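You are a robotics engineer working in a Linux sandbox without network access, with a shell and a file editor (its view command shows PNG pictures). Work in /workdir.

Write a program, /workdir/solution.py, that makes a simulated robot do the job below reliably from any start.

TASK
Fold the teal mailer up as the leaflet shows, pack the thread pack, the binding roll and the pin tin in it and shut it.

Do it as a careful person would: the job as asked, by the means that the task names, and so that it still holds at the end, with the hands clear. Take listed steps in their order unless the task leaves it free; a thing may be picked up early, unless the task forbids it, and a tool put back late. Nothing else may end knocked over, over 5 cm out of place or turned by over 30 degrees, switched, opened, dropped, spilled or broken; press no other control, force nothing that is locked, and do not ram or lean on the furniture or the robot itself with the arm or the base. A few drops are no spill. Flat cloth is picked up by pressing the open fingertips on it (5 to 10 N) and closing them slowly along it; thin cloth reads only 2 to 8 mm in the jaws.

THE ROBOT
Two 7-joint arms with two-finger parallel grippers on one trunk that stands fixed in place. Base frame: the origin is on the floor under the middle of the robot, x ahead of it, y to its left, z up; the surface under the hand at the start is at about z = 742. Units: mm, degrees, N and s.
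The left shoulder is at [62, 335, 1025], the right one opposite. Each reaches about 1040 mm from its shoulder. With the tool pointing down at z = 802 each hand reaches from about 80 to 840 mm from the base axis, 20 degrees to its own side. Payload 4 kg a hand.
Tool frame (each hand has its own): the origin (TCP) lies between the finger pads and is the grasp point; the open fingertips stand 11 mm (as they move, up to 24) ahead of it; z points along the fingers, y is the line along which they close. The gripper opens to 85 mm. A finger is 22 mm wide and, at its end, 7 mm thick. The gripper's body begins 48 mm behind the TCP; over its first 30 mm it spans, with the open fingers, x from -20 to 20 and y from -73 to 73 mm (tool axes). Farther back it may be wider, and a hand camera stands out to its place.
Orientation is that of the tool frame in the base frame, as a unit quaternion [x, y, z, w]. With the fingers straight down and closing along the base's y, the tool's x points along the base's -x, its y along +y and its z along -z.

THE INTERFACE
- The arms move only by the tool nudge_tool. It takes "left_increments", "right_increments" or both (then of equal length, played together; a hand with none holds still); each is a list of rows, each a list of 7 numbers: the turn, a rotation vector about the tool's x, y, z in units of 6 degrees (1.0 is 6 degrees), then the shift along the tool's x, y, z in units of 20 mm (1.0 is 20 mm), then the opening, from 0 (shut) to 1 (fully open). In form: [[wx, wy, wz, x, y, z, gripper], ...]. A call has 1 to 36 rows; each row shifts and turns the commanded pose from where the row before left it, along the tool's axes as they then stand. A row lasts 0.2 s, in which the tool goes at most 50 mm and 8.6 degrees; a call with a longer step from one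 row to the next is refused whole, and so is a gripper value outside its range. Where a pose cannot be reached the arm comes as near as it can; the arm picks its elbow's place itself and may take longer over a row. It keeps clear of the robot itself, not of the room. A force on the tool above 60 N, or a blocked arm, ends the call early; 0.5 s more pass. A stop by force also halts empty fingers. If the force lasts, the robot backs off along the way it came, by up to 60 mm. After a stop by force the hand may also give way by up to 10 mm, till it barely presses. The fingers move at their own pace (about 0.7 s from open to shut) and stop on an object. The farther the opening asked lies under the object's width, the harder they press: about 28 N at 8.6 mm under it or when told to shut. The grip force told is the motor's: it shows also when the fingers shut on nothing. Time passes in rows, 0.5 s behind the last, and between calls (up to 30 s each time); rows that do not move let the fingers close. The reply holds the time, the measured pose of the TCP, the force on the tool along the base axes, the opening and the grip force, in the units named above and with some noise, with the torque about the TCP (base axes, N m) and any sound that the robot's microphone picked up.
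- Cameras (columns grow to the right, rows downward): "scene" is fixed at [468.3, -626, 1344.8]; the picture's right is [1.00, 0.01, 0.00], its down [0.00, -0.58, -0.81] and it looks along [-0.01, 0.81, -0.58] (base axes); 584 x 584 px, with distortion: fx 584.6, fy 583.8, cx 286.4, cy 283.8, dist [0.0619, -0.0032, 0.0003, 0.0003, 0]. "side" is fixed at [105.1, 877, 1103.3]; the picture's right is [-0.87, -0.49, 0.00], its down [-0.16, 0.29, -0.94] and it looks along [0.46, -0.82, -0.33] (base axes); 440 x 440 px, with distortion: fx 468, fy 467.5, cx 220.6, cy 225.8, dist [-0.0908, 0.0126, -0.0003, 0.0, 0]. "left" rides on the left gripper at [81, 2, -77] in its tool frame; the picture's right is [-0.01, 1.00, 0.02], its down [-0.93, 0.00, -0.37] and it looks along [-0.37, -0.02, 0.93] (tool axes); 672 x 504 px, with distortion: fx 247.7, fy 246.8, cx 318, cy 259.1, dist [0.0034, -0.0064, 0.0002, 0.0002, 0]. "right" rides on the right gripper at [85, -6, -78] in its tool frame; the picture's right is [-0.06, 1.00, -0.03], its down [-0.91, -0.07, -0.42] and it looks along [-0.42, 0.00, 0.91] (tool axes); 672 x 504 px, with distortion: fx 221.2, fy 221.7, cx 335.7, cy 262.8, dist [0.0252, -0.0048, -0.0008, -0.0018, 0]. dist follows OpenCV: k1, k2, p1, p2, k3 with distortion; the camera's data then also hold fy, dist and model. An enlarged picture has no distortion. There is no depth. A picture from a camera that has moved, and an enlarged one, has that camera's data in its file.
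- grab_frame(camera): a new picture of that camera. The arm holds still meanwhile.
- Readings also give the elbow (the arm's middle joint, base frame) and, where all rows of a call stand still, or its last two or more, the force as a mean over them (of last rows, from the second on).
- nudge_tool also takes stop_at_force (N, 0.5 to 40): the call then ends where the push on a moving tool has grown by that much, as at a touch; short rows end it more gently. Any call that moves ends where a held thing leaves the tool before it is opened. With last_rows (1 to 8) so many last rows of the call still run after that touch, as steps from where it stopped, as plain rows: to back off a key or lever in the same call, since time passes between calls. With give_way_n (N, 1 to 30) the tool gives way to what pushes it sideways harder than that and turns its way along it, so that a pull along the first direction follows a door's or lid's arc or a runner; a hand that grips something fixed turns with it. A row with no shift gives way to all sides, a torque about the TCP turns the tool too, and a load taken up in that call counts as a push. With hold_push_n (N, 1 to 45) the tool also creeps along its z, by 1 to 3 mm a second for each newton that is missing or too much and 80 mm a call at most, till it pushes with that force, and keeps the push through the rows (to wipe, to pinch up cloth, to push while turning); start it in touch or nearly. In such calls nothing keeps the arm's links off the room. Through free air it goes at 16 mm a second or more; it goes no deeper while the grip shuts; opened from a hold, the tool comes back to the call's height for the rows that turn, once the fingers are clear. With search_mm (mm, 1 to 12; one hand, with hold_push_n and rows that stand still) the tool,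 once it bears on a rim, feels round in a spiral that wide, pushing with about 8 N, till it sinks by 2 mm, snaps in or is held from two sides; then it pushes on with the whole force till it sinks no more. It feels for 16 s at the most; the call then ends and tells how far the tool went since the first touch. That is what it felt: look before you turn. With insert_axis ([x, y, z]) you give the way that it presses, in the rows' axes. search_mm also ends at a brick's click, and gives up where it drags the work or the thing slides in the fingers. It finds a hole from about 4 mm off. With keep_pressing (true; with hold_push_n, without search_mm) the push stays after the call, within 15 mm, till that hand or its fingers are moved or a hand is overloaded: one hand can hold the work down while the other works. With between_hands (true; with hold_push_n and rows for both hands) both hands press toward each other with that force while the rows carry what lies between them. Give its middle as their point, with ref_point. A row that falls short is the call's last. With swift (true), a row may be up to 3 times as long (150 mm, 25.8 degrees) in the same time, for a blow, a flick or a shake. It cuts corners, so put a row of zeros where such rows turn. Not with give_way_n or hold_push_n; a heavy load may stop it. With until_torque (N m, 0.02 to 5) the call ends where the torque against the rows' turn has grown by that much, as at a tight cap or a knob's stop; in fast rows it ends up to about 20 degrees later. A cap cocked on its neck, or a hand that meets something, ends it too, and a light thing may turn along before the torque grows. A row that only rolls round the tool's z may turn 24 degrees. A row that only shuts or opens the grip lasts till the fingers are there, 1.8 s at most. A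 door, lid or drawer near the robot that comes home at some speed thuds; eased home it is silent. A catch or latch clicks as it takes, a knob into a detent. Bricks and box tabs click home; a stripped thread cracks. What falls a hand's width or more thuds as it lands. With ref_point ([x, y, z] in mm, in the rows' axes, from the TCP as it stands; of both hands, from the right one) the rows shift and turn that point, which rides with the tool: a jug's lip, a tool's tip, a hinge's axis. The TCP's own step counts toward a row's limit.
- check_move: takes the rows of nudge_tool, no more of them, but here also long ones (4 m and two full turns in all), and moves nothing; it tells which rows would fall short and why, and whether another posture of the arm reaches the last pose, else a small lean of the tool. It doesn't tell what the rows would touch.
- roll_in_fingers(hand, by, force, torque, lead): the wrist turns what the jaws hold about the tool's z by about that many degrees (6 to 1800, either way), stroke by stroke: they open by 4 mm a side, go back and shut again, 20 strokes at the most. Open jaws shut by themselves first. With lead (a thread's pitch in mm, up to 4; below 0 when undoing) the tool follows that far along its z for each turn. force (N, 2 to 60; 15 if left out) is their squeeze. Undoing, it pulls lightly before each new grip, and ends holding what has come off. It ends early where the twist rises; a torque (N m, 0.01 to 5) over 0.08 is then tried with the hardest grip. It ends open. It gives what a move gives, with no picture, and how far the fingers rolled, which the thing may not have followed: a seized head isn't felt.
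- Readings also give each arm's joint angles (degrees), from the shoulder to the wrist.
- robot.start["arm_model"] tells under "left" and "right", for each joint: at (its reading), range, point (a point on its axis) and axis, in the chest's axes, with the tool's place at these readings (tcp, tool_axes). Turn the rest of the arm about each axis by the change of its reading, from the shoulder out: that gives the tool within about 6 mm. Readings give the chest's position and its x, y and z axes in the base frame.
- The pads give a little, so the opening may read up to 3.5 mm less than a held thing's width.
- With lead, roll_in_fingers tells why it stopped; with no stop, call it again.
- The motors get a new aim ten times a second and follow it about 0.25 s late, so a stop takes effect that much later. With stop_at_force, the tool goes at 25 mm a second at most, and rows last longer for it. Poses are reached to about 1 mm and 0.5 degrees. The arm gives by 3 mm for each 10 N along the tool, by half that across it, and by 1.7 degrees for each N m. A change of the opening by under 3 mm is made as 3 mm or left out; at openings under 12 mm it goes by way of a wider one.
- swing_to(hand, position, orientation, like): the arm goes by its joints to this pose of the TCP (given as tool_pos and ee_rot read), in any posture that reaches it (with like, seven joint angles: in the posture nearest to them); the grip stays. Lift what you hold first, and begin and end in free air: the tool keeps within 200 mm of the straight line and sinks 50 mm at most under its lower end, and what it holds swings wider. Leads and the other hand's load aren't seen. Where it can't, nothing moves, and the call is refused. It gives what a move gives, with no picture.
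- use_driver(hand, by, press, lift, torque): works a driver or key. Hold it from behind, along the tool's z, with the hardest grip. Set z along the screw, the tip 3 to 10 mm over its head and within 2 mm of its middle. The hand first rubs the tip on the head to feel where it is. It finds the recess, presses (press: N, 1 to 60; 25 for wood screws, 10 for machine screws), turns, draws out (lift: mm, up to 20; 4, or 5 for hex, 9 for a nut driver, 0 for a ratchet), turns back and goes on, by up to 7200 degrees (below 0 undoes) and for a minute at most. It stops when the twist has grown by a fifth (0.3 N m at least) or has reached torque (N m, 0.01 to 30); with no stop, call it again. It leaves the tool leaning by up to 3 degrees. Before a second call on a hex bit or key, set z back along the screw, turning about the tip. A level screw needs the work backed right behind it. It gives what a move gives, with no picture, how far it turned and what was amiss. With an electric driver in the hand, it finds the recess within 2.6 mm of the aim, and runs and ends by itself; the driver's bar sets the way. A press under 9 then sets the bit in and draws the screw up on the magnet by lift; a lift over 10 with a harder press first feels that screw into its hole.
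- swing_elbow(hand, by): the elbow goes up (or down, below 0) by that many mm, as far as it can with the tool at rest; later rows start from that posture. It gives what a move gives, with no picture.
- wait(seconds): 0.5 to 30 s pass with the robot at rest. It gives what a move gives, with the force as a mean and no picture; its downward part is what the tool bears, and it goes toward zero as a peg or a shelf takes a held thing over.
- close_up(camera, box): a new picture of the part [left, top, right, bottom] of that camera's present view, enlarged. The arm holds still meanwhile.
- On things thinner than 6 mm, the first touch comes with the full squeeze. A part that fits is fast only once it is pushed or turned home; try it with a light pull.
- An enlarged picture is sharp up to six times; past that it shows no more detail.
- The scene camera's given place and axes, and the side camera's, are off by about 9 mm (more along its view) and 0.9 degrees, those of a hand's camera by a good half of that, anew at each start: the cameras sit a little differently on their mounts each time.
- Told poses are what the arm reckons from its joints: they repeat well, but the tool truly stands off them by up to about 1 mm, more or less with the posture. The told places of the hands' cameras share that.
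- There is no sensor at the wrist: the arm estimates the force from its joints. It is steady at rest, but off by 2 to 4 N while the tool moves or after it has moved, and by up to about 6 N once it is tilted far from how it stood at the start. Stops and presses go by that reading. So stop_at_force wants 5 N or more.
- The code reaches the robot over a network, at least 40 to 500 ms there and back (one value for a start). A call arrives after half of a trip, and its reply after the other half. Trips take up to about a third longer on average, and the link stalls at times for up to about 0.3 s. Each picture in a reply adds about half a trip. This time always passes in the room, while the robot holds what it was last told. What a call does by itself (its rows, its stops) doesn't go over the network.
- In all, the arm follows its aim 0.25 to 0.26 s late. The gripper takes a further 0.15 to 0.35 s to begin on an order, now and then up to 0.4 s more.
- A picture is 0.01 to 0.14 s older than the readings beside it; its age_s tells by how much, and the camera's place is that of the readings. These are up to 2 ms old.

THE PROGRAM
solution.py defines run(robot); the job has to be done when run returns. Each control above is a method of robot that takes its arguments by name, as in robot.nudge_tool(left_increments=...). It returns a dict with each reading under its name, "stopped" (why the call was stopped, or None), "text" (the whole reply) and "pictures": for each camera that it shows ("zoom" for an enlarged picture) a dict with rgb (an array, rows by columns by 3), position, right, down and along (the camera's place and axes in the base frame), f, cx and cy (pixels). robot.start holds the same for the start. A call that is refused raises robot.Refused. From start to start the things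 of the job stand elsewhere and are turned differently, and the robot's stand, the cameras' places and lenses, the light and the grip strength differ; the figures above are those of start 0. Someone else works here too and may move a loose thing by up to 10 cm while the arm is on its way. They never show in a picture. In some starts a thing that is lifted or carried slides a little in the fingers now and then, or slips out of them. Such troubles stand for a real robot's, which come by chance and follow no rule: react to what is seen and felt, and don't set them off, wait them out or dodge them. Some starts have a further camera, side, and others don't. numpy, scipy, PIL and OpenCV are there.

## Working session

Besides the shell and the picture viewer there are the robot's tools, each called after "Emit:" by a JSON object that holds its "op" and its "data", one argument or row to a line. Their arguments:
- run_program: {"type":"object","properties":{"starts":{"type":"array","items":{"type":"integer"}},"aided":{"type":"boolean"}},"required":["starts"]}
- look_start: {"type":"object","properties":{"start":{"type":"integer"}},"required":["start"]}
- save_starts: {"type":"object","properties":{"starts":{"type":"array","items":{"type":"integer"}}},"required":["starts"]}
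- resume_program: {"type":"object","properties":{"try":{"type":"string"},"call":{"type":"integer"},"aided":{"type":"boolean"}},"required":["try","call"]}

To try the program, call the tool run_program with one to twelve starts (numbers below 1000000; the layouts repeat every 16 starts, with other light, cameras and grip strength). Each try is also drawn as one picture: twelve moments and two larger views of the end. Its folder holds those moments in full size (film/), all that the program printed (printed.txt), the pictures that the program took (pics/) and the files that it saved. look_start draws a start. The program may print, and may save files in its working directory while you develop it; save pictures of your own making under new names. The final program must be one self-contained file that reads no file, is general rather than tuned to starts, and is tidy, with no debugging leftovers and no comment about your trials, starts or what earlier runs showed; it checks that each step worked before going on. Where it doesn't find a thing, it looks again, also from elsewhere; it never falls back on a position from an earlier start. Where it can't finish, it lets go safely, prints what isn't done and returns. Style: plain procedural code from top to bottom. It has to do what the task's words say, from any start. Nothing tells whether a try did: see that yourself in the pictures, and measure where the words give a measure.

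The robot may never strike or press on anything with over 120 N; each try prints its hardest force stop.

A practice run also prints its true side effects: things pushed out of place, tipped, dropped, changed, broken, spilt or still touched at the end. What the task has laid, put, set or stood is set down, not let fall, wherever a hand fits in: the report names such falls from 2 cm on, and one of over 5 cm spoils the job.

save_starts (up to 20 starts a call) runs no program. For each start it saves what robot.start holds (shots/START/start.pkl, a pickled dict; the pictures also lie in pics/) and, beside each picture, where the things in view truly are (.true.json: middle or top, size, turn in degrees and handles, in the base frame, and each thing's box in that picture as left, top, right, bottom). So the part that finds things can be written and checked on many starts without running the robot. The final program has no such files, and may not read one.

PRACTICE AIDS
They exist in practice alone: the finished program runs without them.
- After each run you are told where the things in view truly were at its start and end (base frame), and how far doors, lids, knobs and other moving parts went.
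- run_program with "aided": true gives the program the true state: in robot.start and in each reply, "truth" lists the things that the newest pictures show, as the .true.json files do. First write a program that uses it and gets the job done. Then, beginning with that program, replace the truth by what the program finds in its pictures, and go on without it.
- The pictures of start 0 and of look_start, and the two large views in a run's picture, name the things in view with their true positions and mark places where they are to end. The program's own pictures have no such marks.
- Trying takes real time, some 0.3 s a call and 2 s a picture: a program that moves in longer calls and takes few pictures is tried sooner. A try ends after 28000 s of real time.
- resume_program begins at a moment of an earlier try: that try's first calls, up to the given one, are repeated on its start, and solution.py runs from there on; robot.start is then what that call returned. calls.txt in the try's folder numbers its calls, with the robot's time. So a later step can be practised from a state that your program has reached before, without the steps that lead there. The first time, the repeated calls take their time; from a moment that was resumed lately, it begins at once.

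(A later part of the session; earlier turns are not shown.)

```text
truly, parts that move: teal mailer back wall turns from 90 (shut) to 0 (open) degrees: -0 at the start, -0.1 to 141.4 on the way, 91 at the end; teal mailer lid turns from 90 (shut) to 0 (open) degrees: -0 at the start, -1.9 to 91.3 on the way, 91.3 at the end; teal mailer left back ear turns from 90 (shut) to 0 (open) degrees: 0 at the start, -6.6 to 169.9 on the way, 89.5 at the end; teal mailer left lid wing turns from 90 (shut) to 0 (open) degrees: 0 at the start, 0 to 164.6 on the way, 89 at the end; teal mailer left outer wall turns from 90 (shut) to 0 (open) degrees: -0 at the start, -0 to 90.5 on the way, 89.5 at the end; teal mailer right back ear turns from 90 (shut) to 0 (open) degrees: 0 at the start, -6.6 to 168.7 on the way, 89.5 at the end; teal mailer right inner wall turns from 90 (shut) to 0 (open) degrees: 0 at the start, 0 to 109.9 on the way, 96.3 at the end; teal mailer right lid wing turns from 90 (shut) to 0 (open) degrees: 0 at the start, -0.3 to 166.4 on the way, 89 at the end
The mailer is folded, packed and shut.

start 166: the program ran to its end; ended at 738 s after 388 calls; force stops 0; side effects: none; picture: runs/048_start166/film.png
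truly, at the start (base frame, mm): teal mailer middle [351.0, 244.0, 734.0], turned -84.0 degrees; thread pack middle [541.0, -157.0, 751.0], turned -113.0 degrees; teal mailer inside top [355.0, 245.0, 735.0], turned -84.0 degrees; binding roll middle [507.0, -60.0, 751.0], turned -70.0 degrees; pin tin middle [594.0, -213.0, 746.0], turned 120.0 degrees; order tray middle [547.0, -145.0, 738.0], turned 22.0 degrees; teal mailer back wall middle [439.0, 253.0, 734.0], turned to -0.0 degrees (shut 90.0, open 0.0); teal mailer lid middle [525.0, 262.0, 734.0], turned to -0.0 degrees (shut 90.0, open 0.0); teal mailer left lid wing middle [515.0, 370.0, 734.0], turned to 0.0 degrees (shut 90.0, open 0.0); teal mailer left back ear middle [425.0, 374.0, 734.0], turned to 0.0 degrees (shut 90.0, open 0.0); teal mailer right inner wall middle [371.0, 52.0, 734.0], turned to 0.0 degrees (shut 90.0, open 0.0); teal mailer right lid wing middle [538.0, 154.0, 734.0], turned to 0.0 degrees (shut 90.0, open 0.0); teal mailer tuck flap middle [608.0, 271.0, 734.0], turned to -0.0 degrees (shut 90.0, open 0.0); teal mailer right back ear middle [450.0, 133.0, 734.0], turned to 0.0 degrees (shut 90.0, open 0.0); teal mailer left outer wall middle [338.0, 372.0, 734.0], turned to -0.0 degrees (shut 90.0, open 0.0); teal mailer right wall top middle [367.0, 84.0, 734.0], turned to 0.0 degrees (shut 90.0, open 0.0)
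truly, at the end (base frame, mm): teal mailer middle [431.0, 283.0, 734.0], turned -79.0 degrees; thread pack middle [425.0, 339.0, 750.0], turned 11.0 degrees; teal mailer inside top [435.0, 284.0, 735.0], turned -79.0 degrees; binding roll middle [424.0, 282.0, 751.0], turned -101.0 degrees; pin tin middle [445.0, 230.0, 746.0], turned -170.0 degrees; teal mailer left wall top middle [413.0, 376.0, 793.0], turned to 86.1 degrees (shut 90.0, open 0.0); teal mailer right wall top middle [450.0, 189.0, 793.0], turned to 84.2 degrees (shut 90.0, open 0.0); teal mailer right front ear middle [417.0, 183.0, 762.0], turned to 89.5 degrees (shut 90.0, open 0.0); teal mailer left outer wall middle [412.0, 379.0, 764.0], turned to 89.5 degrees (shut 90.0, open 0.0); teal mailer left back ear middle [445.0, 382.0, 762.0], turned to 89.5 degrees (shut 90.0, open 0.0); teal mailer right outer wall middle [450.0, 186.0, 764.0], turned to 89.6 degrees (shut 90.0, open 0.0); teal mailer left lid wing middle [415.0, 369.0, 769.0], turned to 89.0 degrees (shut 90.0, open 0.0); teal mailer left inner wall middle [414.0, 372.0, 764.0], turned to 93.2 degrees (shut 90.0, open 0.0); teal mailer right lid wing middle [449.0, 197.0, 769.0], turned to 89.0 degrees (shut 90.0, open 0.0); teal mailer right inner wall middle [449.0, 193.0, 765.0], turned to 95.1 degrees (shut 90.0, open 0.0); teal mailer left front ear middle [380.0, 370.0, 762.0], turned to 89.5 degrees (shut 90.0, open 0.0)
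truly, parts that move: teal mailer back wall turns from 90 (shut) to 0 (open) degrees: -0 at the start, -0 to 141.9 on the way, 90.8 at the end; teal mailer lid turns from 90 (shut) to 0 (open) degrees: -0 at the start, -1.7 to 91.5 on the way, 91.5 at the end; teal mailer left lid wing turns from 90 (shut) to 0 (open) degrees: 0 at the start, 0 to 164.4 on the way, 89 at the end; teal mailer left back ear turns from 90 (shut) to 0 (open) degrees: 0 at the start, -6.9 to 167.4 on the way, 89.5 at the end; teal mailer right inner wall turns from 90 (shut) to 0 (open) degrees: 0 at the start, 0 to 109.8 on the way, 95.1 at the end; teal mailer right lid wing turns from 90 (shut) to 0 (open) degrees: 0 at the start, -0.5 to 165.5 on the way, 89 at the end; teal mailer tuck flap turns from 90 (shut) to 0 (open) degrees: -0 at the start, -0.6 to 111.5 on the way, 88 at the end; teal mailer right back ear turns from 90 (shut) to 0 (open) degrees: 0 at the start, -7 to 172 on the way, 89.5 at the end
Trying again: a hand could not reach
The mailer is folded, packed and shut.

start 167: the program ran to its end; ended at 808 s after 397 calls; force stops 0; side effects: none; picture: runs/048_start167/film.png
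truly, at the start (base frame, mm): teal mailer middle [410.0, 214.0, 743.0], turned -68.0 degrees; thread pack middle [445.0, -199.0, 760.0], turned 147.0 degrees; teal mailer inside top [414.0, 216.0, 745.0], turned -68.0 degrees; binding roll middle [556.0, -164.0, 762.0], turned 24.0 degrees; pin tin middle [350.0, -173.0, 756.0], turned -118.0 degrees; teal mailer back wall middle [493.0, 247.0, 743.0], turned to -0.0 degrees (shut 90.0, open 0.0); order tray middle [452.0, -179.0, 748.0], turned -87.0 degrees; teal mailer lid middle [573.0, 279.0, 743.0], turned to -0.0 degrees (shut 90.0, open 0.0); teal mailer right back ear middle [536.0, 134.0, 743.0], turned to 0.0 degrees (shut 90.0, open 0.0); teal mailer left back ear middle [446.0, 359.0, 743.0], turned to 0.0 degrees (shut 90.0, open 0.0); teal mailer right lid wing middle [614.0, 178.0, 743.0], turned to 0.0 degrees (shut 90.0, open 0.0); teal mailer right outer wall middle [457.0, 95.0, 743.0], turned to -0.0 degrees (shut 90.0, open 0.0); teal mailer left lid wing middle [534.0, 380.0, 743.0], turned to 0.0 degrees (shut 90.0, open 0.0); teal mailer left outer wall middle [363.0, 333.0, 743.0], turned to -0.0 degrees (shut 90.0, open 0.0); teal mailer front wall middle [328.0, 182.0, 743.0], turned to 0.0 degrees (shut 90.0, open 0.0); teal mailer right wall top middle [470.0, 65.0, 743.0], turned to 0.0 degrees (shut 90.0, open 0.0)
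truly, at the end (base frame, mm): teal mailer middle [438.0, 223.0, 743.0], turned -78.0 degrees; thread pack middle [432.0, 276.0, 758.0], turned -168.0 degrees; teal mailer inside top [442.0, 224.0, 745.0], turned -78.0 degrees; binding roll middle [431.0, 220.0, 761.0], turned 3.0 degrees; pin tin middle [455.0, 169.0, 755.0], turned 11.0 degrees; teal mailer left wall top middle [418.0, 316.0, 803.0], turned to 79.7 degrees (shut 90.0, open 0.0); teal mailer right wall top middle [457.0, 130.0, 803.0], turned to 85.9 degrees (shut 90.0, open 0.0); teal mailer right front ear middle [425.0, 123.0, 772.0], turned to 89.5 degrees (shut 90.0, open 0.0); teal mailer left outer wall middle [417.0, 319.0, 773.0], turned to 89.6 degrees (shut 90.0, open 0.0); teal mailer left back ear middle [450.0, 323.0, 771.0], turned to 89.5 degrees (shut 90.0, open 0.0); teal mailer left inner wall middle [419.0, 312.0, 775.0], turned to 99.5 degrees (shut 90.0, open 0.0); teal mailer left lid wing middle [420.0, 309.0, 778.0], turned to 89.0 degrees (shut 90.0, open 0.0); teal mailer right outer wall middle [458.0, 127.0, 773.0], turned to 89.5 degrees (shut 90.0, open 0.0); teal mailer right lid wing middle [456.0, 137.0, 778.0], turned to 89.0 degrees (shut 90.0, open 0.0); teal mailer right inner wall middle [456.0, 134.0, 774.0], turned to 93.4 degrees (shut 90.0, open 0.0); teal mailer left front ear middle [386.0, 309.0, 772.0], turned to 89.5 degrees (shut 90.0, open 0.0)
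truly, parts that move: teal mailer back wall turns from 90 (shut) to 0 (open) degrees: -0 at the start, -0 to 141.5 on the way, 91 at the end; teal mailer lid turns from 90 (shut) to 0 (open) degrees: -0 at the start, -1.9 to 91.3 on the way, 91.3 at the end; teal mailer right back ear turns from 90 (shut) to 0 (open) degrees: 0 at the start, -6.6 to 169.2 on the way, 89.5 at the end; teal mailer left back ear turns from 90 (shut) to 0 (open) degrees: 0 at the start, -6.6 to 166.5 on the way, 89.5 at the end; teal mailer right lid wing turns from 90 (shut) to 0 (open) degrees: 0 at the start, -0.5 to 165.1 on the way, 89 at the end; teal mailer right outer wall turns from 90 (shut) to 0 (open) degrees: -0 at the start, -0 to 90.4 on the way, 89.5 at the end; teal mailer left lid wing turns from 90 (shut) to 0 (open) degrees: 0 at the start, 0 to 164.2 on the way, 89 at the end; teal mailer left outer wall turns from 90 (shut) to 0 (open) degrees: -0 at the start, -0 to 90.6 on the way, 89.6 at the end
The mailer is folded, packed and shut.

start 168: the program ran to its end; ended at 688 s after 416 calls; force stops 0; side effects: none; picture: runs/048_start168/film.png
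truly, at the start (base frame, mm): teal mailer middle [464.0, 245.0, 736.0], turned -113.0 degrees; thread pack middle [501.0, -150.0, 752.0], turned -41.0 degrees; teal mailer inside top [467.0, 243.0, 738.0], turned -113.0 degrees; binding roll middle [543.0, -82.0, 754.0], turned 30.0 degrees; pin tin middle [462.0, -234.0, 749.0], turned -32.0 degrees; order tray middle [499.0, -159.0, 741.0], turned -22.0 degrees; teal mailer front wall middle [382.0, 279.0, 736.0], turned to 0.0 degrees (shut 90.0, open 0.0); teal mailer left outer wall middle [513.0, 363.0, 736.0], turned to -0.0 degrees (shut 90.0, open 0.0); teal mailer left front ear middle [430.0, 390.0, 736.0], turned to -0.0 degrees (shut 90.0, open 0.0); teal mailer left wall top middle [525.0, 393.0, 736.0], turned to 0.0 degrees (shut 90.0, open 0.0); teal mailer back wall middle [545.0, 211.0, 736.0], turned to -0.0 degrees (shut 90.0, open 0.0); teal mailer left back ear middle [591.0, 323.0, 736.0], turned to 0.0 degrees (shut 90.0, open 0.0); teal mailer left inner wall middle [538.0, 423.0, 736.0], turned to 0.0 degrees (shut 90.0, open 0.0); teal mailer right outer wall middle [414.0, 127.0, 736.0], turned to -0.0 degrees (shut 90.0, open 0.0); teal mailer right front ear middle [337.0, 167.0, 736.0], turned to -0.0 degrees (shut 90.0, open 0.0); teal mailer right lid wing middle [585.0, 77.0, 736.0], turned to 0.0 degrees (shut 90.0, open 0.0)
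truly, at the end (base frame, mm): teal mailer middle [436.0, 253.0, 736.0], turned -77.0 degrees; thread pack middle [428.0, 308.0, 751.0], turned 13.0 degrees; teal mailer inside top [440.0, 254.0, 738.0], turned -77.0 degrees; binding roll middle [428.0, 252.0, 753.0], turned 5.0 degrees; pin tin middle [451.0, 201.0, 748.0], turned 11.0 degrees; teal mailer left wall top middle [415.0, 346.0, 795.0], turned to 84.5 degrees (shut 90.0, open 0.0); teal mailer right wall top middle [457.0, 160.0, 795.0], turned to 85.9 degrees (shut 90.0, open 0.0); teal mailer right front ear middle [424.0, 153.0, 765.0], turned to 89.5 degrees (shut 90.0, open 0.0); teal mailer left outer wall middle [415.0, 349.0, 766.0], turned to 89.6 degrees (shut 90.0, open 0.0); teal mailer left back ear middle [447.0, 353.0, 764.0], turned to 89.5 degrees (shut 90.0, open 0.0); teal mailer right outer wall middle [457.0, 157.0, 766.0], turned to 89.5 degrees (shut 90.0, open 0.0); teal mailer left inner wall middle [416.0, 342.0, 767.0], turned to 94.8 degrees (shut 90.0, open 0.0); teal mailer left lid wing middle [418.0, 338.0, 771.0], turned to 89.8 degrees (shut 90.0, open 0.0); teal mailer right inner wall middle [456.0, 164.0, 767.0], turned to 93.3 degrees (shut 90.0, open 0.0); teal mailer right lid wing middle [455.0, 169.0, 771.0], turned to 92.5 degrees (shut 90.0, open 0.0); teal mailer left front ear middle [383.0, 339.0, 765.0], turned to 89.5 degrees (shut 90.0, open 0.0)
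truly, parts that move: teal mailer front wall turns from 90 (shut) to 0 (open) degrees: 0 at the start, 0 to 140.4 on the way, 89.3 at the end; teal mailer left outer wall turns from 90 (shut) to 0 (open) degrees: -0 at the start, -0 to 90.4 on the way, 89.6 at the end; teal mailer left front ear turns from 90 (shut) to 0 (open) degrees: -0 at the start, -0.8 to 168.2 on the way, 89.5 at the end; teal mailer left wall top turns from 90 (shut) to 0 (open) degrees: 0 at the start, 0 to 98.4 on the way, 84.5 at the end; teal mailer back wall turns from 90 (shut) to 0 (open) degrees: -0 at the start, -0.4 to 141.3 on the way, 91 at the end; teal mailer left back ear turns from 90 (shut) to 0 (open) degrees: 0 at the start, -6.4 to 165.1 on the way, 89.5 at the end; teal mailer left inner wall turns from 90 (shut) to 0 (open) degrees: 0 at the start, 0 to 108.2 on the way, 94.8 at the end; teal mailer right outer wall turns from 90 (shut) to 0 (open) degrees: -0 at the start, -0 to 90.4 on the way, 89.5 at the end
The mailer is folded, packed and shut.

start 169: the program ran to its end; ended at 757 s after 364 calls; force stops 0; side effects: none; picture: runs/048_start169/film.png
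truly, at the start (base frame, mm): teal mailer middle [437.0, 127.0, 735.0], turned -90.0 degrees; thread pack middle [554.0, -288.0, 750.0], turned -147.0 degrees; teal mailer inside top [441.0, 127.0, 737.0], turned -90.0 degrees; binding roll middle [571.0, -364.0, 752.0], turned -133.0 degrees; pin tin middle [522.0, -218.0, 748.0], turned -62.0 degrees; teal mailer back wall middle [526.0, 128.0, 735.0], turned to -0.0 degrees (shut 90.0, open 0.0); teal mailer lid middle [612.0, 128.0, 735.0], turned to -0.0 degrees (shut 90.0, open 0.0); teal mailer right back ear middle [524.0, 7.0, 735.0], turned to 0.0 degrees (shut 90.0, open 0.0); teal mailer right lid wing middle [614.0, 19.0, 735.0], turned to 0.0 degrees (shut 90.0, open 0.0); teal mailer left back ear middle [524.0, 249.0, 735.0], turned to 0.0 degrees (shut 90.0, open 0.0); teal mailer right outer wall middle [437.0, -1.0, 735.0], turned to -0.0 degrees (shut 90.0, open 0.0); teal mailer left lid wing middle [613.0, 237.0, 735.0], turned to 0.0 degrees (shut 90.0, open 0.0); teal mailer tuck flap middle [696.0, 128.0, 735.0], turned to -0.0 degrees (shut 90.0, open 0.0); teal mailer left outer wall middle [437.0, 255.0, 735.0], turned to -0.0 degrees (shut 90.0, open 0.0); teal mailer right wall top middle [437.0, -34.0, 735.0], turned to 0.0 degrees (shut 90.0, open 0.0); teal mailer front wall middle [349.0, 127.0, 735.0], turned to 0.0 degrees (shut 90.0, open 0.0)
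truly, at the end (base frame, mm): teal mailer middle [428.0, 219.0, 735.0], turned -79.0 degrees; thread pack middle [423.0, 272.0, 750.0], turned 11.0 degrees; teal mailer inside top [432.0, 219.0, 737.0], turned -79.0 degrees; binding roll middle [422.0, 214.0, 751.0], turned -129.0 degrees; pin tin middle [442.0, 165.0, 747.0], turned 10.0 degrees; teal mailer left wall top middle [410.0, 312.0, 795.0], turned to 85.0 degrees (shut 90.0, open 0.0); teal mailer right wall top middle [446.0, 125.0, 795.0], turned to 84.9 degrees (shut 90.0, open 0.0); teal mailer right front ear middle [413.0, 119.0, 764.0], turned to 89.5 degrees (shut 90.0, open 0.0); teal mailer left outer wall middle [409.0, 315.0, 765.0], turned to 89.5 degrees (shut 90.0, open 0.0); teal mailer left back ear middle [442.0, 318.0, 763.0], turned to 89.5 degrees (shut 90.0, open 0.0); teal mailer right outer wall middle [446.0, 122.0, 765.0], turned to 89.5 degrees (shut 90.0, open 0.0); teal mailer left inner wall middle [411.0, 308.0, 766.0], turned to 94.3 degrees (shut 90.0, open 0.0); teal mailer left lid wing middle [412.0, 304.0, 770.0], turned to 89.6 degrees (shut 90.0, open 0.0); teal mailer right lid wing middle [445.0, 133.0, 770.0], turned to 89.0 degrees (shut 90.0, open 0.0); teal mailer right inner wall middle [445.0, 129.0, 766.0], turned to 94.3 degrees (shut 90.0, open 0.0); teal mailer left front ear middle [377.0, 306.0, 764.0], turned to 89.5 degrees (shut 90.0, open 0.0)
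truly, parts that move: teal mailer back wall turns from 90 (shut) to 0 (open) degrees: -0 at the start, -0 to 141.3 on the way, 90.8 at the end; teal mailer lid turns from 90 (shut) to 0 (open) degrees: -0 at the start, -1.8 to 91.5 on the way, 91.5 at the end; teal mailer right back ear turns from 90 (shut) to 0 (open) degrees: 0 at the start, -6.4 to 170 on the way, 89.5 at the end; teal mailer right lid wing turns from 90 (shut) to 0 (open) degrees: 0 at the start, 0 to 165.7 on the way, 89 at the end; teal mailer left back ear turns from 90 (shut) to 0 (open) degrees: 0 at the start, -6.4 to 168.4 on the way, 89.5 at the end; teal mailer right outer wall turns from 90 (shut) to 0 (open) degrees: -0 at the start, -0 to 90.4 on the way, 89.5 at the end; teal mailer left lid wing turns from 90 (shut) to 0 (open) degrees: 0 at the start, 0 to 168.7 on the way, 89.6 at the end; teal mailer tuck flap turns from 90 (shut) to 0 (open) degrees: -0 at the start, -1.1 to 110.2 on the way, 88 at the end
The mailer is folded, packed and shut.

start 170: the program ran to its end; ended at 761 s after 396 calls; force stops 0; side effects: none; picture: runs/048_start170/film.png
truly, at the start (base frame, mm): teal mailer middle [413.0, 226.0, 743.0], turned -99.0 degrees; thread pack middle [560.0, -183.0, 759.0], turned 26.0 degrees; teal mailer inside top [417.0, 226.0, 744.0], turned -99.0 degrees; binding roll middle [567.0, -251.0, 759.0], turned -147.0 degrees; pin tin middle [572.0, -58.0, 756.0], turned 1.0 degrees; order tray middle [566.0, -155.0, 747.0], turned -175.0 degrees; teal mailer right outer wall middle [393.0, 100.0, 743.0], turned to -0.0 degrees (shut 90.0, open 0.0); teal mailer back wall middle [501.0, 212.0, 743.0], turned to -0.0 degrees (shut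 90.0, open 0.0); teal mailer right back ear middle [481.0, 93.0, 743.0], turned to 0.0 degrees (shut 90.0, open 0.0); teal mailer right wall top middle [388.0, 67.0, 743.0], turned to 0.0 degrees (shut 90.0, open 0.0); teal mailer right inner wall middle [383.0, 35.0, 743.0], turned to 0.0 degrees (shut 90.0, open 0.0); teal mailer right lid wing middle [571.0, 91.0, 743.0], turned to 0.0 degrees (shut 90.0, open 0.0); teal mailer front wall middle [326.0, 240.0, 743.0], turned to 0.0 degrees (shut 90.0, open 0.0); teal mailer right front ear middle [308.0, 120.0, 743.0], turned to -0.0 degrees (shut 90.0, open 0.0); teal mailer lid middle [587.0, 199.0, 743.0], turned to -0.0 degrees (shut 90.0, open 0.0); teal mailer left outer wall middle [434.0, 353.0, 743.0], turned to -0.0 degrees (shut 90.0, open 0.0)
truly, at the end (base frame, mm): teal mailer middle [416.0, 259.0, 743.0], turned -76.0 degrees; thread pack middle [407.0, 313.0, 758.0], turned 14.0 degrees; teal mailer inside top [419.0, 260.0, 744.0], turned -76.0 degrees; binding roll middle [408.0, 255.0, 759.0], turned -152.0 degrees; pin tin middle [433.0, 205.0, 755.0], turned 14.0 degrees; teal mailer left wall top middle [392.0, 351.0, 802.0], turned to 82.0 degrees (shut 90.0, open 0.0); teal mailer right wall top middle [439.0, 167.0, 802.0], turned to 83.9 degrees (shut 90.0, open 0.0); teal mailer right front ear middle [406.0, 159.0, 771.0], turned to 89.5 degrees (shut 90.0, open 0.0); teal mailer left back ear middle [424.0, 359.0, 770.0], turned to 89.5 degrees (shut 90.0, open 0.0); teal mailer left outer wall middle [392.0, 355.0, 772.0], turned to 89.6 degrees (shut 90.0, open 0.0); teal mailer left lid wing middle [395.0, 344.0, 778.0], turned to 89.0 degrees (shut 90.0, open 0.0); teal mailer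 left inner wall middle [393.0, 348.0, 774.0], turned to 97.3 degrees (shut 90.0, open 0.0); teal mailer right outer wall middle [439.0, 163.0, 772.0], turned to 89.6 degrees (shut 90.0, open 0.0); teal mailer right lid wing middle [437.0, 174.0, 777.0], turned to 89.0 degrees (shut 90.0, open 0.0); teal mailer right inner wall middle [438.0, 170.0, 773.0], turned to 95.4 degrees (shut 90.0, open 0.0); teal mailer left front ear middle [360.0, 343.0, 771.0], turned to 89.5 degrees (shut 90.0, open 0.0)
truly, parts that move: teal mailer right outer wall turns from 90 (shut) to 0 (open) degrees: -0 at the start, -0 to 90.4 on the way, 89.6 at the end; teal mailer back wall turns from 90 (shut) to 0 (open) degrees: -0 at the start, -0.1 to 141.8 on the way, 90.8 at the end; teal mailer right back ear turns from 90 (shut) to 0 (open) degrees: 0 at the start, -7.3 to 167.8 on the way, 89.5 at the end; teal mailer right wall top turns from 90 (shut) to 0 (open) degrees: 0 at the start, -0.2 to 99.5 on the way, 83.9 at the end; teal mailer right inner wall turns from 90 (shut) to 0 (open) degrees: 0 at the start, 0 to 109.3 on the way, 95.4 at the end; teal mailer right lid wing turns from 90 (shut) to 0 (open) degrees: 0 at the start, -0.3 to 165 on the way, 89 at the end; teal mailer front wall turns from 90 (shut) to 0 (open) degrees: 0 at the start, 0 to 141.1 on the way, 89.2 at the end; teal mailer right front ear turns from 90 (shut) to 0 (open) degrees: -0 at the start, -5.8 to 168.1 on the way, 89.5 at the end
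The mailer is folded, packed and shut.

start 173: the program ran to its end; ended at 543 s after 342 calls; force stops 0; side effects: none; picture: runs/048_start173/film.png
truly, at the start (base frame, mm): teal mailer middle [420.0, 277.0, 751.0], turned -85.0 degrees; thread pack middle [429.0, -182.0, 768.0], turned 173.0 degrees; teal mailer inside top [424.0, 277.0, 752.0], turned -85.0 degrees; binding roll middle [412.0, -84.0, 769.0], turned 24.0 degrees; pin tin middle [415.0, -257.0, 764.0], turned -63.0 degrees; order tray middle [419.0, -176.0, 756.0], turned 4.0 degrees; teal mailer right outer wall middle [432.0, 149.0, 751.0], turned to -0.0 degrees (shut 90.0, open 0.0); teal mailer right wall top middle [435.0, 117.0, 751.0], turned to 0.0 degrees (shut 90.0, open 0.0); teal mailer right front ear middle [345.0, 148.0, 751.0], turned to -0.0 degrees (shut 90.0, open 0.0); teal mailer right back ear middle [519.0, 164.0, 751.0], turned to 0.0 degrees (shut 90.0, open 0.0); teal mailer right inner wall middle [439.0, 84.0, 751.0], turned to 0.0 degrees (shut 90.0, open 0.0); teal mailer front wall middle [332.0, 268.0, 751.0], turned to 0.0 degrees (shut 90.0, open 0.0); teal mailer back wall middle [509.0, 285.0, 751.0], turned to -0.0 degrees (shut 90.0, open 0.0); teal mailer right lid wing middle [606.0, 185.0, 751.0], turned to 0.0 degrees (shut 90.0, open 0.0); teal mailer lid middle [595.0, 293.0, 751.0], turned to -0.0 degrees (shut 90.0, open 0.0); teal mailer left outer wall middle [408.0, 404.0, 751.0], turned to -0.0 degrees (shut 90.0, open 0.0)
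truly, at the end (base frame, mm): teal mailer middle [428.0, 288.0, 751.0], turned -87.0 degrees; thread pack middle [429.0, -182.0, 768.0], turned 173.0 degrees; teal mailer inside top [432.0, 289.0, 752.0], turned -87.0 degrees; binding roll middle [412.0, -84.0, 769.0], turned 24.0 degrees; pin tin middle [436.0, 235.0, 763.0], turned 3.0 degrees; teal mailer left lid wing middle [479.0, 400.0, 869.0], turned to 9.8 degrees (shut 90.0, open 0.0); teal mailer right lid wing middle [495.0, 183.0, 869.0], turned to -0.2 degrees (shut 90.0, open 0.0); teal mailer left wall top middle [423.0, 383.0, 811.0], turned to 80.5 degrees (shut 90.0, open 0.0); teal mailer right wall top middle [433.0, 193.0, 810.0], turned to 87.5 degrees (shut 90.0, open 0.0); teal mailer left outer wall middle [423.0, 387.0, 781.0], turned to 89.6 degrees (shut 90.0, open 0.0); teal mailer right outer wall middle [433.0, 190.0, 781.0], turned to 89.5 degrees (shut 90.0, open 0.0); teal mailer right front ear middle [400.0, 192.0, 779.0], turned to 89.5 degrees (shut 90.0, open 0.0); teal mailer left inner wall middle [423.0, 380.0, 782.0], turned to 98.7 degrees (shut 90.0, open 0.0); teal mailer left front ear middle [390.0, 381.0, 779.0], turned to 89.5 degrees (shut 90.0, open 0.0); teal mailer right inner wall middle [433.0, 197.0, 781.0], turned to 91.8 degrees (shut 90.0, open 0.0); teal mailer left back ear middle [456.0, 385.0, 779.0], turned to 89.5 degrees (shut 90.0, open 0.0)
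truly, parts that move: teal mailer right outer wall turns from 90 (shut) to 0 (open) degrees: -0 at the start, -0 to 90.4 on the way, 89.5 at the end; teal mailer right wall top turns from 90 (shut) to 0 (open) degrees: 0 at the start, -0.2 to 99.4 on the way, 87.5 at the end; teal mailer right front ear turns from 90 (shut) to 0 (open) degrees: -0 at the start, -10.2 to 166 on the way, 89.5 at the end; teal mailer right back ear turns from 90 (shut) to 0 (open) degrees: 0 at the start, -6.2 to 169 on the way, 89.5 at the end; teal mailer right inner wall turns from 90 (shut) to 0 (open) degrees: 0 at the start, 0 to 108.3 on the way, 91.8 at the end; teal mailer front wall turns from 90 (shut) to 0 (open) degrees: 0 at the start, 0 to 142.7 on the way, 90.1 at the end; teal mailer back wall turns from 90 (shut) to 0 (open) degrees: -0 at the start, -0 to 141.1 on the way, 89.6 at the end; teal mailer right lid wing turns from 90 (shut) to 0 (open) degrees: 0 at the start, -0.2 to 1.3 on the way, -0.2 at the end
Trying again: a hand could not reach
Trying again: not to be seen: pin tin
Trying again: not to be seen: pin tin
Trying again: not to be seen: pin tin
Trying again: not to be seen: pin tin
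Stopped: it did not hold after 5 tries. Not done: pack the pin tin, pack the thread pack, pack the binding roll, fold the right wing, fold the left wing, fold the tuck flap, shut the lid, press the lid home.

start 175: the program ran to its end; ended at 696 s after 387 calls; force stops 0; side effects: none; picture: runs/048_start175/film.png
truly, at the start (base frame, mm): teal mailer middle [457.0, 170.0, 744.0], turned -66.0 degrees; thread pack middle [405.0, -175.0, 761.0], turned -93.0 degrees; teal mailer inside top [460.0, 172.0, 746.0], turned -66.0 degrees; binding roll middle [396.0, -93.0, 762.0], turned 36.0 degrees; pin tin middle [373.0, -267.0, 756.0], turned 144.0 degrees; teal mailer back wall middle [538.0, 207.0, 744.0], turned to -0.0 degrees (shut 90.0, open 0.0); teal mailer right back ear middle [586.0, 96.0, 744.0], turned to 0.0 degrees (shut 90.0, open 0.0); order tray middle [392.0, -186.0, 748.0], turned 3.0 degrees; teal mailer right outer wall middle [510.0, 54.0, 744.0], turned to -0.0 degrees (shut 90.0, open 0.0); teal mailer lid middle [617.0, 243.0, 744.0], turned to -0.0 degrees (shut 90.0, open 0.0); teal mailer right wall top middle [523.0, 24.0, 744.0], turned to 0.0 degrees (shut 90.0, open 0.0); teal mailer right lid wing middle [663.0, 144.0, 744.0], turned to 0.0 degrees (shut 90.0, open 0.0); teal mailer front wall middle [376.0, 134.0, 744.0], turned to 0.0 degrees (shut 90.0, open 0.0); teal mailer right inner wall middle [536.0, -6.0, 744.0], turned to 0.0 degrees (shut 90.0, open 0.0); teal mailer right front ear middle [427.0, 24.0, 744.0], turned to -0.0 degrees (shut 90.0, open 0.0); teal mailer left back ear middle [486.0, 317.0, 744.0], turned to 0.0 degrees (shut 90.0, open 0.0)
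truly, at the end (base frame, mm): teal mailer middle [450.0, 264.0, 744.0], turned -78.0 degrees; thread pack middle [446.0, 321.0, 760.0], turned 12.0 degrees; teal mailer inside top [454.0, 265.0, 746.0], turned -78.0 degrees; binding roll middle [443.0, 265.0, 761.0], turned 3.0 degrees; pin tin middle [466.0, 213.0, 755.0], turned -168.0 degrees; teal mailer left wall top middle [430.0, 357.0, 804.0], turned to 82.9 degrees (shut 90.0, open 0.0); teal mailer right wall top middle [471.0, 171.0, 803.0], turned to 88.6 degrees (shut 90.0, open 0.0); teal mailer right front ear middle [438.0, 164.0, 773.0], turned to 89.5 degrees (shut 90.0, open 0.0); teal mailer left outer wall middle [429.0, 360.0, 774.0], turned to 89.6 degrees (shut 90.0, open 0.0); teal mailer left back ear middle [461.0, 364.0, 772.0], turned to 89.5 degrees (shut 90.0, open 0.0); teal mailer right outer wall middle [471.0, 168.0, 774.0], turned to 89.5 degrees (shut 90.0, open 0.0); teal mailer left inner wall middle [430.0, 353.0, 775.0], turned to 96.4 degrees (shut 90.0, open 0.0); teal mailer right lid wing middle [469.0, 178.0, 779.0], turned to 89.0 degrees (shut 90.0, open 0.0); teal mailer left lid wing middle [432.0, 347.0, 779.0], turned to 93.8 degrees (shut 90.0, open 0.0); teal mailer right inner wall middle [470.0, 174.0, 774.0], turned to 90.7 degrees (shut 90.0, open 0.0); teal mailer left front ear middle [397.0, 349.0, 773.0], turned to 89.5 degrees (shut 90.0, open 0.0)
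truly, parts that move: teal mailer back wall turns from 90 (shut) to 0 (open) degrees: -0 at the start, -0.1 to 141.7 on the way, 91 at the end; teal mailer right back ear turns from 90 (shut) to 0 (open) degrees: 0 at the start, -6.8 to 169.4 on the way, 89.5 at the end; teal mailer right outer wall turns from 90 (shut) to 0 (open) degrees: -0 at the start, -0 to 90.4 on the way, 89.5 at the end; teal mailer lid turns from 90 (shut) to 0 (open) degrees: -0 at the start, -1.8 to 91.3 on the way, 91.3 at the end; teal mailer right wall top turns from 90 (shut) to 0 (open) degrees: 0 at the start, -0.2 to 99.4 on the way, 88.6 at the end; teal mailer right lid wing turns from 90 (shut) to 0 (open) degrees: 0 at the start, -0.9 to 167 on the way, 89 at the end; teal mailer front wall turns from 90 (shut) to 0 (open) degrees: 0 at the start, 0 to 142 on the way, 89.3 at the end; teal mailer right inner wall turns from 90 (shut) to 0 (open) degrees: 0 at the start, 0 to 107.5 on the way, 90.7 at the end
The mailer is folded, packed and shut.
```

```bash
cd /workdir && ./sm 048; echo; W=170 ./lg '048_start173' | sed -n '/== pack pin tin 0/,$p' | head -50
```

```text
# 048_start160: 
   start_front_wall 0:    LIMIT left [ -74.  107. -130.   90.   54.  111.   58.]
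   fold_side left:    ! ["left OOR: row 1 (row 1: the arm can't take that pose from this posture; short by 0.0 mm and 5.0 degrees)
# 048_start161: pack thread pack 1@308;fold_wing right 1@371;
   pack thread: >> Trying again: a finger met something beside the thread pack
# 048_start164: 
   start_front_wall 0:    LIMIT left [ -75.  106. -127.   92.   53.  107.   57.]
   fold_ears right:   see19 q0.69 y=280 F=89
   fold_side left:    ! ["left OOR: row 1 (row 1: the arm can't take that pose from this posture; short by 0.0 mm and 4.0 degrees)
   fold_side right:    ! ["right OOR: row 1 (row 1: the arm can't take that pose from this posture; short by 0.0 mm and 3.0 degree
# 048_start166: fold_front_wall 1@66;
   start_front_wall 0:    LIMIT left [ -74.  109. -130.   90.   56.  112.   59.]
   fold_front_wall 0:    LIMIT left [ 44.  75.  92.  83. -62. 116.  33.]
   fold_front_wall 0:    ! ['right OOR: row 2 (row 2: the arm would meet the other arm; short by 7.0 mm and 2.0 degrees)']
   fold_front_wall 0: >> Trying again: a hand could not reach
   fold_front_wall 0:    ! ['right OOR: row 1 (row 1: the arm would meet the other arm; short by 16.0 mm and 0.0 degrees)']
   fold_side left:    LIMIT left [-97.  99. -92.  96.  52.  81. 173.]
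# 048_start167: raise_back_wall 1@88;
   start_front_wall 0:    LIMIT left [ -75.  106. -126.   94.   53.  105.   57.]
   fold_side left:   see22 q0.69 y=215 F=82 lbe=82
   fold_wing right:   see43 q0.55
# 048_start168: start_front_wall 1@47;fold_wing right 1@346;
   fold_side left:    ! ["left OOR: row 1 (row 1: the arm can't take that pose from this posture; short by 0.0 mm and 4.0 degrees)
   fold_side right:    ! ["right OOR: row 1 (row 1: the arm can't take that pose from this posture; short by 0.0 mm and 3.0 degree
   pack thread:   NOT still there
# 048_start169: 
   start_front_wall 0:    LIMIT left [ -68.  108. -125.  104.   57.   96.   46.]
   fold_front_wall 0:    LIMIT left [ -70.  105. -120.  104.   54.   92.   49.]
# 048_start170: 
   start_front_wall 0:    LIMIT left [ -73.  106. -127.   92.   54.  107.   57.]
   pack thread:   NOT still there
   fold_wing right:   see45 q0.62
# 048_start173: pack pin tin 1@247;pack pin tin 2@269;pack pin tin 3@291;pack pin tin 4@314;
   fold_ears left:    LIMIT left [-73.  97. -94.  80.  50.  80. 172.]
   fold_side left:    LIMIT left [-90. 100. -97.  88.  52.  90. 175.]
   pack pin:    LIMIT right [ 62.  78. -66.   2.  72.  99. 121.]
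   pack pin:    ! ['right OOR: row 2 (row 2: joint 4 at its end (1 is at the shoulder); short by 13.0 mm and 1.0 degrees)']
   pack pin: >> Trying again: a hand could not reach
   pack pin:    LIMIT right [ 62.  78. -66.   2.  72.  99. 121.]
   pack pin:    ! ['right OOR: row 1 (row 1: joint 4 at its end (1 is at the shoulder); short by 12.0 mm and 0.0 degrees)']
   pack pin:    LIMIT right [ 62.  76. -65.   3.  71. 101. 121.]
   pack pin:    ! ['right OOR: row 1 (row 1: joint 4 at its end (1 is at the shoulder); short by 24.0 mm and 0.0 degrees)']
   pack pin:    LIMIT right [ 62.  76. -65.   3.  71. 101. 121.]
   pack pin:   thing28 pin tin NOT FOUND
   pack pin:   thing29 pin tin NOT FOUND
   pack pin:   thing30 pin tin NOT FOUND
   pack pin:   thing31 pin tin NOT FOUND
   pack pin: >> Trying again: not to be seen: pin tin
   pack pin:   thing33 pin tin NOT FOUND
   pack pin:   thing34 pin tin NOT FOUND
   pack pin:   thing35 pin tin NOT FOUND
   pack pin:   thing36 pin tin NOT FOUND
   pack pin: >> Trying again: not to be seen: pin tin
   pack pin:   thing38 pin tin NOT FOUND
   pack pin:   thing39 pin tin NOT FOUND
   pack pin:   thing40 pin tin NOT FOUND
   pack pin:   thing41 pin tin NOT FOUND
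   pack pin: >> Trying again: not to be seen: pin tin
   pack pin:   thing43 pin tin NOT FOUND
   pack pin:   thing44 pin tin NOT FOUND
   pack pin:   thing45 pin tin NOT FOUND
   pack pin:   thing46 pin tin NOT FOUND
   pack pin: >> Trying again: not to be seen: pin tin
   pack pin: >> Stopped: it did not hold after 5 tries. Not done: pack the pin tin, pack the thread pack, pack the binding roll, f
# 048_start175: fold_wing left 1@330;
   start_front_wall 0:    LIMIT left [ -69.  105. -124.   95.   55.   99.   54.]

== pack pin tin 0 call 218
  thing25 pin tin [ -56. -540.   15.] [61. 39. 20.] m0.6 
   LIMIT right [ 62.  78. -66.   2.  72.  99. 121.]
   ! ['right OOR: row 2 (row 2: joint 4 at its end (1 is at the shoulder); short by 13.0 mm and 1.0 degrees)']
>> Trying again: a hand could not reach
   LIMIT right [ 62.  78. -66.   2.  72.  99. 121.]
   LIMIT right [ 62.  76. -66.   3.  71. 100. 121.]
   ! ['right OOR: row 1 (row 1: joint 4 at its end (1 is at the shoulder); short by 12.0 mm and 0.0 degrees)']
   LIMIT right [ 62.  76. -65.   3.  71. 101. 121.]
   ! ['right OOR: row 1 (row 1: joint 4 at its end (1 is at the shoulder); short by 24.0 mm and 0.0 degrees)']
   LIMIT right [ 62.  76. -65.   3.  71. 101. 121.]
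   LIMIT right [ 63.  76. -65.   1.  71. 101. 122.]
   LIMIT right [ 63.  76. -65.   1.  71. 101. 122.]
   LIMIT right [ 63.  76. -65.   1.  71. 101. 122.]
  see27 q0.89 x=429
== pack pin tin 1 call 247
  thing28 pin tin NOT FOUND
  thing29 pin tin NOT FOUND
  thing30 pin tin NOT FOUND
  thing31 pin tin NOT FOUND
>> Trying again: not to be seen: pin tin
  see32 q0.89
== pack pin tin 2 call 269
  thing33 pin tin NOT FOUND
  thing34 pin tin NOT FOUND
  thing35 pin tin NOT FOUND
  thing36 pin tin NOT FOUND
>> Trying again: not to be seen: pin tin
  see37 q0.89
== pack pin tin 3 call 291
  thing38 pin tin NOT FOUND
  thing39 pin tin NOT FOUND
  thing40 pin tin NOT FOUND
  thing41 pin tin NOT FOUND
>> Trying again: not to be seen: pin tin
  see42 q0.89
== pack pin tin 4 call 314
  thing43 pin tin NOT FOUND
  thing44 pin tin NOT FOUND
  thing45 pin tin NOT FOUND
  thing46 pin tin NOT FOUND
>> Trying again: not to be seen: pin tin
  see47 q0.89
>> Stopped: it did not hold after 5 tries. Not done: pack the pin tin, pack the thread pack, pack the binding roll, fold the right wing, fold the left wing, fold the tuck
```

```bash
cd /workdir && W=170 ./lg '048_start161' | sed -n '/== pack thread pack 0/,/== pack binding/p' | head -30;  W=170 ./lg '048_start166' | grep -B8 -A6 'Trying again' | head -40
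```

```text
== pack thread pack 0 call 285
  thing36 thread pack [ 127. -425.   17.] [83. 41. 27.] m0.3 
   ! ["stopped in row 7 (right hand): the force on the tool changed by as much as was asked; the commanded pose now lies on the row's lin"]
>> Trying again: a finger met something beside the thread pack
  see38 q0.92
== pack thread pack 1 call 308
  thing40 thread pack [ 127. -425.   17.] [86. 42. 26.] m0.5 
  thing42 pin tin [  5. -53.  13.] [64. 41. 19.] m0.9 
  thing42 thread pack [ 4. 54. 16.] [84. 41. 27.] m0.5 
  see43 q0.92
== pack binding roll 0 call 333
start_front_ t72 r[-91,-48,3] f[-13,-3,14] w53 |
   LIMIT left [ -74.  109. -130.   90.   56.  112.   59.]
  see6 q0.97 F=24
== fold_front_wall 0 call 45
   LIMIT left [ 44.  75.  92.  83. -62. 116.  33.]
press_down t99 l[119,-25,8] f[-5,-1,31] w86 |
  see7 q0.87
   ! ['right OOR: row 2 (row 2: the arm would meet the other arm; short by 7.0 mm and 2.0 degrees)']
>> Trying again: a hand could not reach
   ! ['right OOR: row 1 (row 1: the arm would meet the other arm; short by 16.0 mm and 0.0 degrees)']
   ! ['right OOR: row 1 (row 1: the arm would meet the other arm; short by 33.0 mm and 0.0 degrees)']
let_go t107 l[119,-25,8] f[-4,-1,31] w86 |
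  see8 q0.96
== fold_front_wall 1 call 66
press_down t140 l[120,-24,8] f[-2,1,28] w86 |
```

```bash
cd /workdir && for r in runs/048_*; do echo -n "$(basename $r): "; awk '$3=="right"{k=$2; if(!(k in m)||$7<m[k])m[k]=$7} END{for(k in m) if(m[k]<30) printf "%s=%d ", k, m[k]}' $r/joints.txt; echo -n " | L: ";  awk '$3=="left"{k=$2; if(!(k in m)||$7<m[k])m[k]=$7} END{for(k in m) if(m[k]<30) printf "%s=%d ", k, m[k]}' $r/joints.txt; echo; done; grep ' left ' runs/048_start166/joints.txt | awk '$1>=36 && $1<=52' | cut -c1-90
```

```text
048_start160: pack_thread_pack=26 pack_pin_tin=24 pack_binding_roll=25  | L: 
048_start161:  | L: fold_front_wall=27 
048_start164: pack_thread_pack=8 pack_pin_tin=8 pack_binding_roll=9  | L: 
048_start166: pack_thread_pack=12 pack_pin_tin=12 pack_binding_roll=12  | L: 
048_start167:  | L: 
048_start168:  | L: 
048_start169:  | L: 
048_start170:  | L: 
048_start173: pack_pin_tin=1  | L: 
048_start175: pack_thread_pack=20 pack_pin_tin=19 pack_binding_roll=19  | L: 
36 start_front_wall left -28.2 86.3 -80.9 98.3 56.6 87.2 -76.6
37 start_front_wall left -28.2 86.3 -80.9 98.3 56.6 87.2 -76.6
38 start_front_wall left -28.2 86.3 -80.9 98.3 56.6 87.2 -76.6
39 start_front_wall left -28.2 86.3 -80.9 98.3 56.6 87.2 -76.6
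40 start_front_wall left -28.7 78.6 -88.1 97.0 47.8 93.6 -78.3
41 start_front_wall left -74.0 108.6 -130.3 89.8 55.9 111.8 58.7
42 start_front_wall left -84.0 72.8 -76.5 89.4 19.3 81.2 99.5
45 start_front_wall left -84.0 72.8 -76.6 89.4 19.4 81.2 99.4
46 fold_front_wall left -7.0 47.8 -26.7 80.3 8.9 78.6 -29.8
47 fold_front_wall left 43.8 75.3 92.5 83.0 -62.3 115.6 33.2
48 fold_front_wall left 41.4 74.9 72.7 85.6 -61.1 96.7 28.2
49 fold_front_wall left 41.6 75.3 71.9 86.3 -61.7 95.1 28.3
52 fold_front_wall left 41.8 75.9 72.7 86.3 -62.3 95.7 28.6
```

```bash
cd /workdir && W=150 ./lg '048_start167' | sed -n '/== raise_back_wall 0/,/== fold_back/p' | head -40; W=150 ./lg '048_start168' | sed -n '/== start_front_wall 0/,/== fold_front/p' | head -30; sed -n 290,300p runs/048_start161/calls.txt | cut -c1-260
```

```text
== raise_back_wall 0 call 62
  see9 q0.88 F=83
raise_back_w t145 r[-62,-65,42] f[-4,-6,15] w3 |
press_down t154 r[-12,-19,6] f[-6,-4,21] w85 |
press_down t172 r[1,-190,9] f[-8,-8,32] w86 |
  see10 q0.93 x=416 y=208 F=64
== raise_back_wall 1 call 88
  see11 q0.87 F=82
press_down t220 r[-10,-19,7] f[-3,-3,18] w85 |
press_down t238 r[2,-189,9] f[-5,-6,27] w85 |
  see12 q0.93 F=66 B=63 lw=9
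== fold_back_wall 0 call 115
== start_front_wall 0 call 25
   ! ["stopped in row 4 (right hand): the force on the tool changed by as much as was asked; the commanded pose now lies on the row's lin"]
press_down t58 l[13,-31,8] f[-4,2,33] w86 |
  see5 q0.81
start_front_ t65 r[-92,-48,3] f[-5,-1,9] w53 |
start_front_ t66 r[-91,-49,3] f[-10,0,9] w54 |
start_front_ t67 r[-91,-48,2] f[-13,-1,8] w54 |
  see6 q0.91 F=15
== start_front_wall 1 call 47
   ! ["stopped in row 4 (right hand): the force on the tool changed by as much as was asked; the commanded pose now lies on the row's lin"]
press_down t98 l[14,-30,8] f[-3,1,36] w86 |
  see7 q0.83 rfe=3
start_front_ t103 r[-94,-48,3] f[-7,-1,9] w53 |
start_front_ t104 r[-90,-48,2] f[-10,-1,9] w54 |
start_front_ t105 r[-89,-48,2] f[-13,-1,9] w54 |
  see8 q0.91 F=28 rfe=-1
== fold_front_wall 0 call 68
290 490.8 s nudge_tool
291 490.9 s grab_frame
292 493.0 s nudge_tool
293 493.1 s grab_frame
294 495.6 s nudge_tool
295 497.2 s nudge_tool
296 498.3 s nudge_tool
297 499.8 s nudge_tool
298 501.0 s nudge_tool
299 502.0 s nudge_tool
300 502.9 s nudge_tool
```

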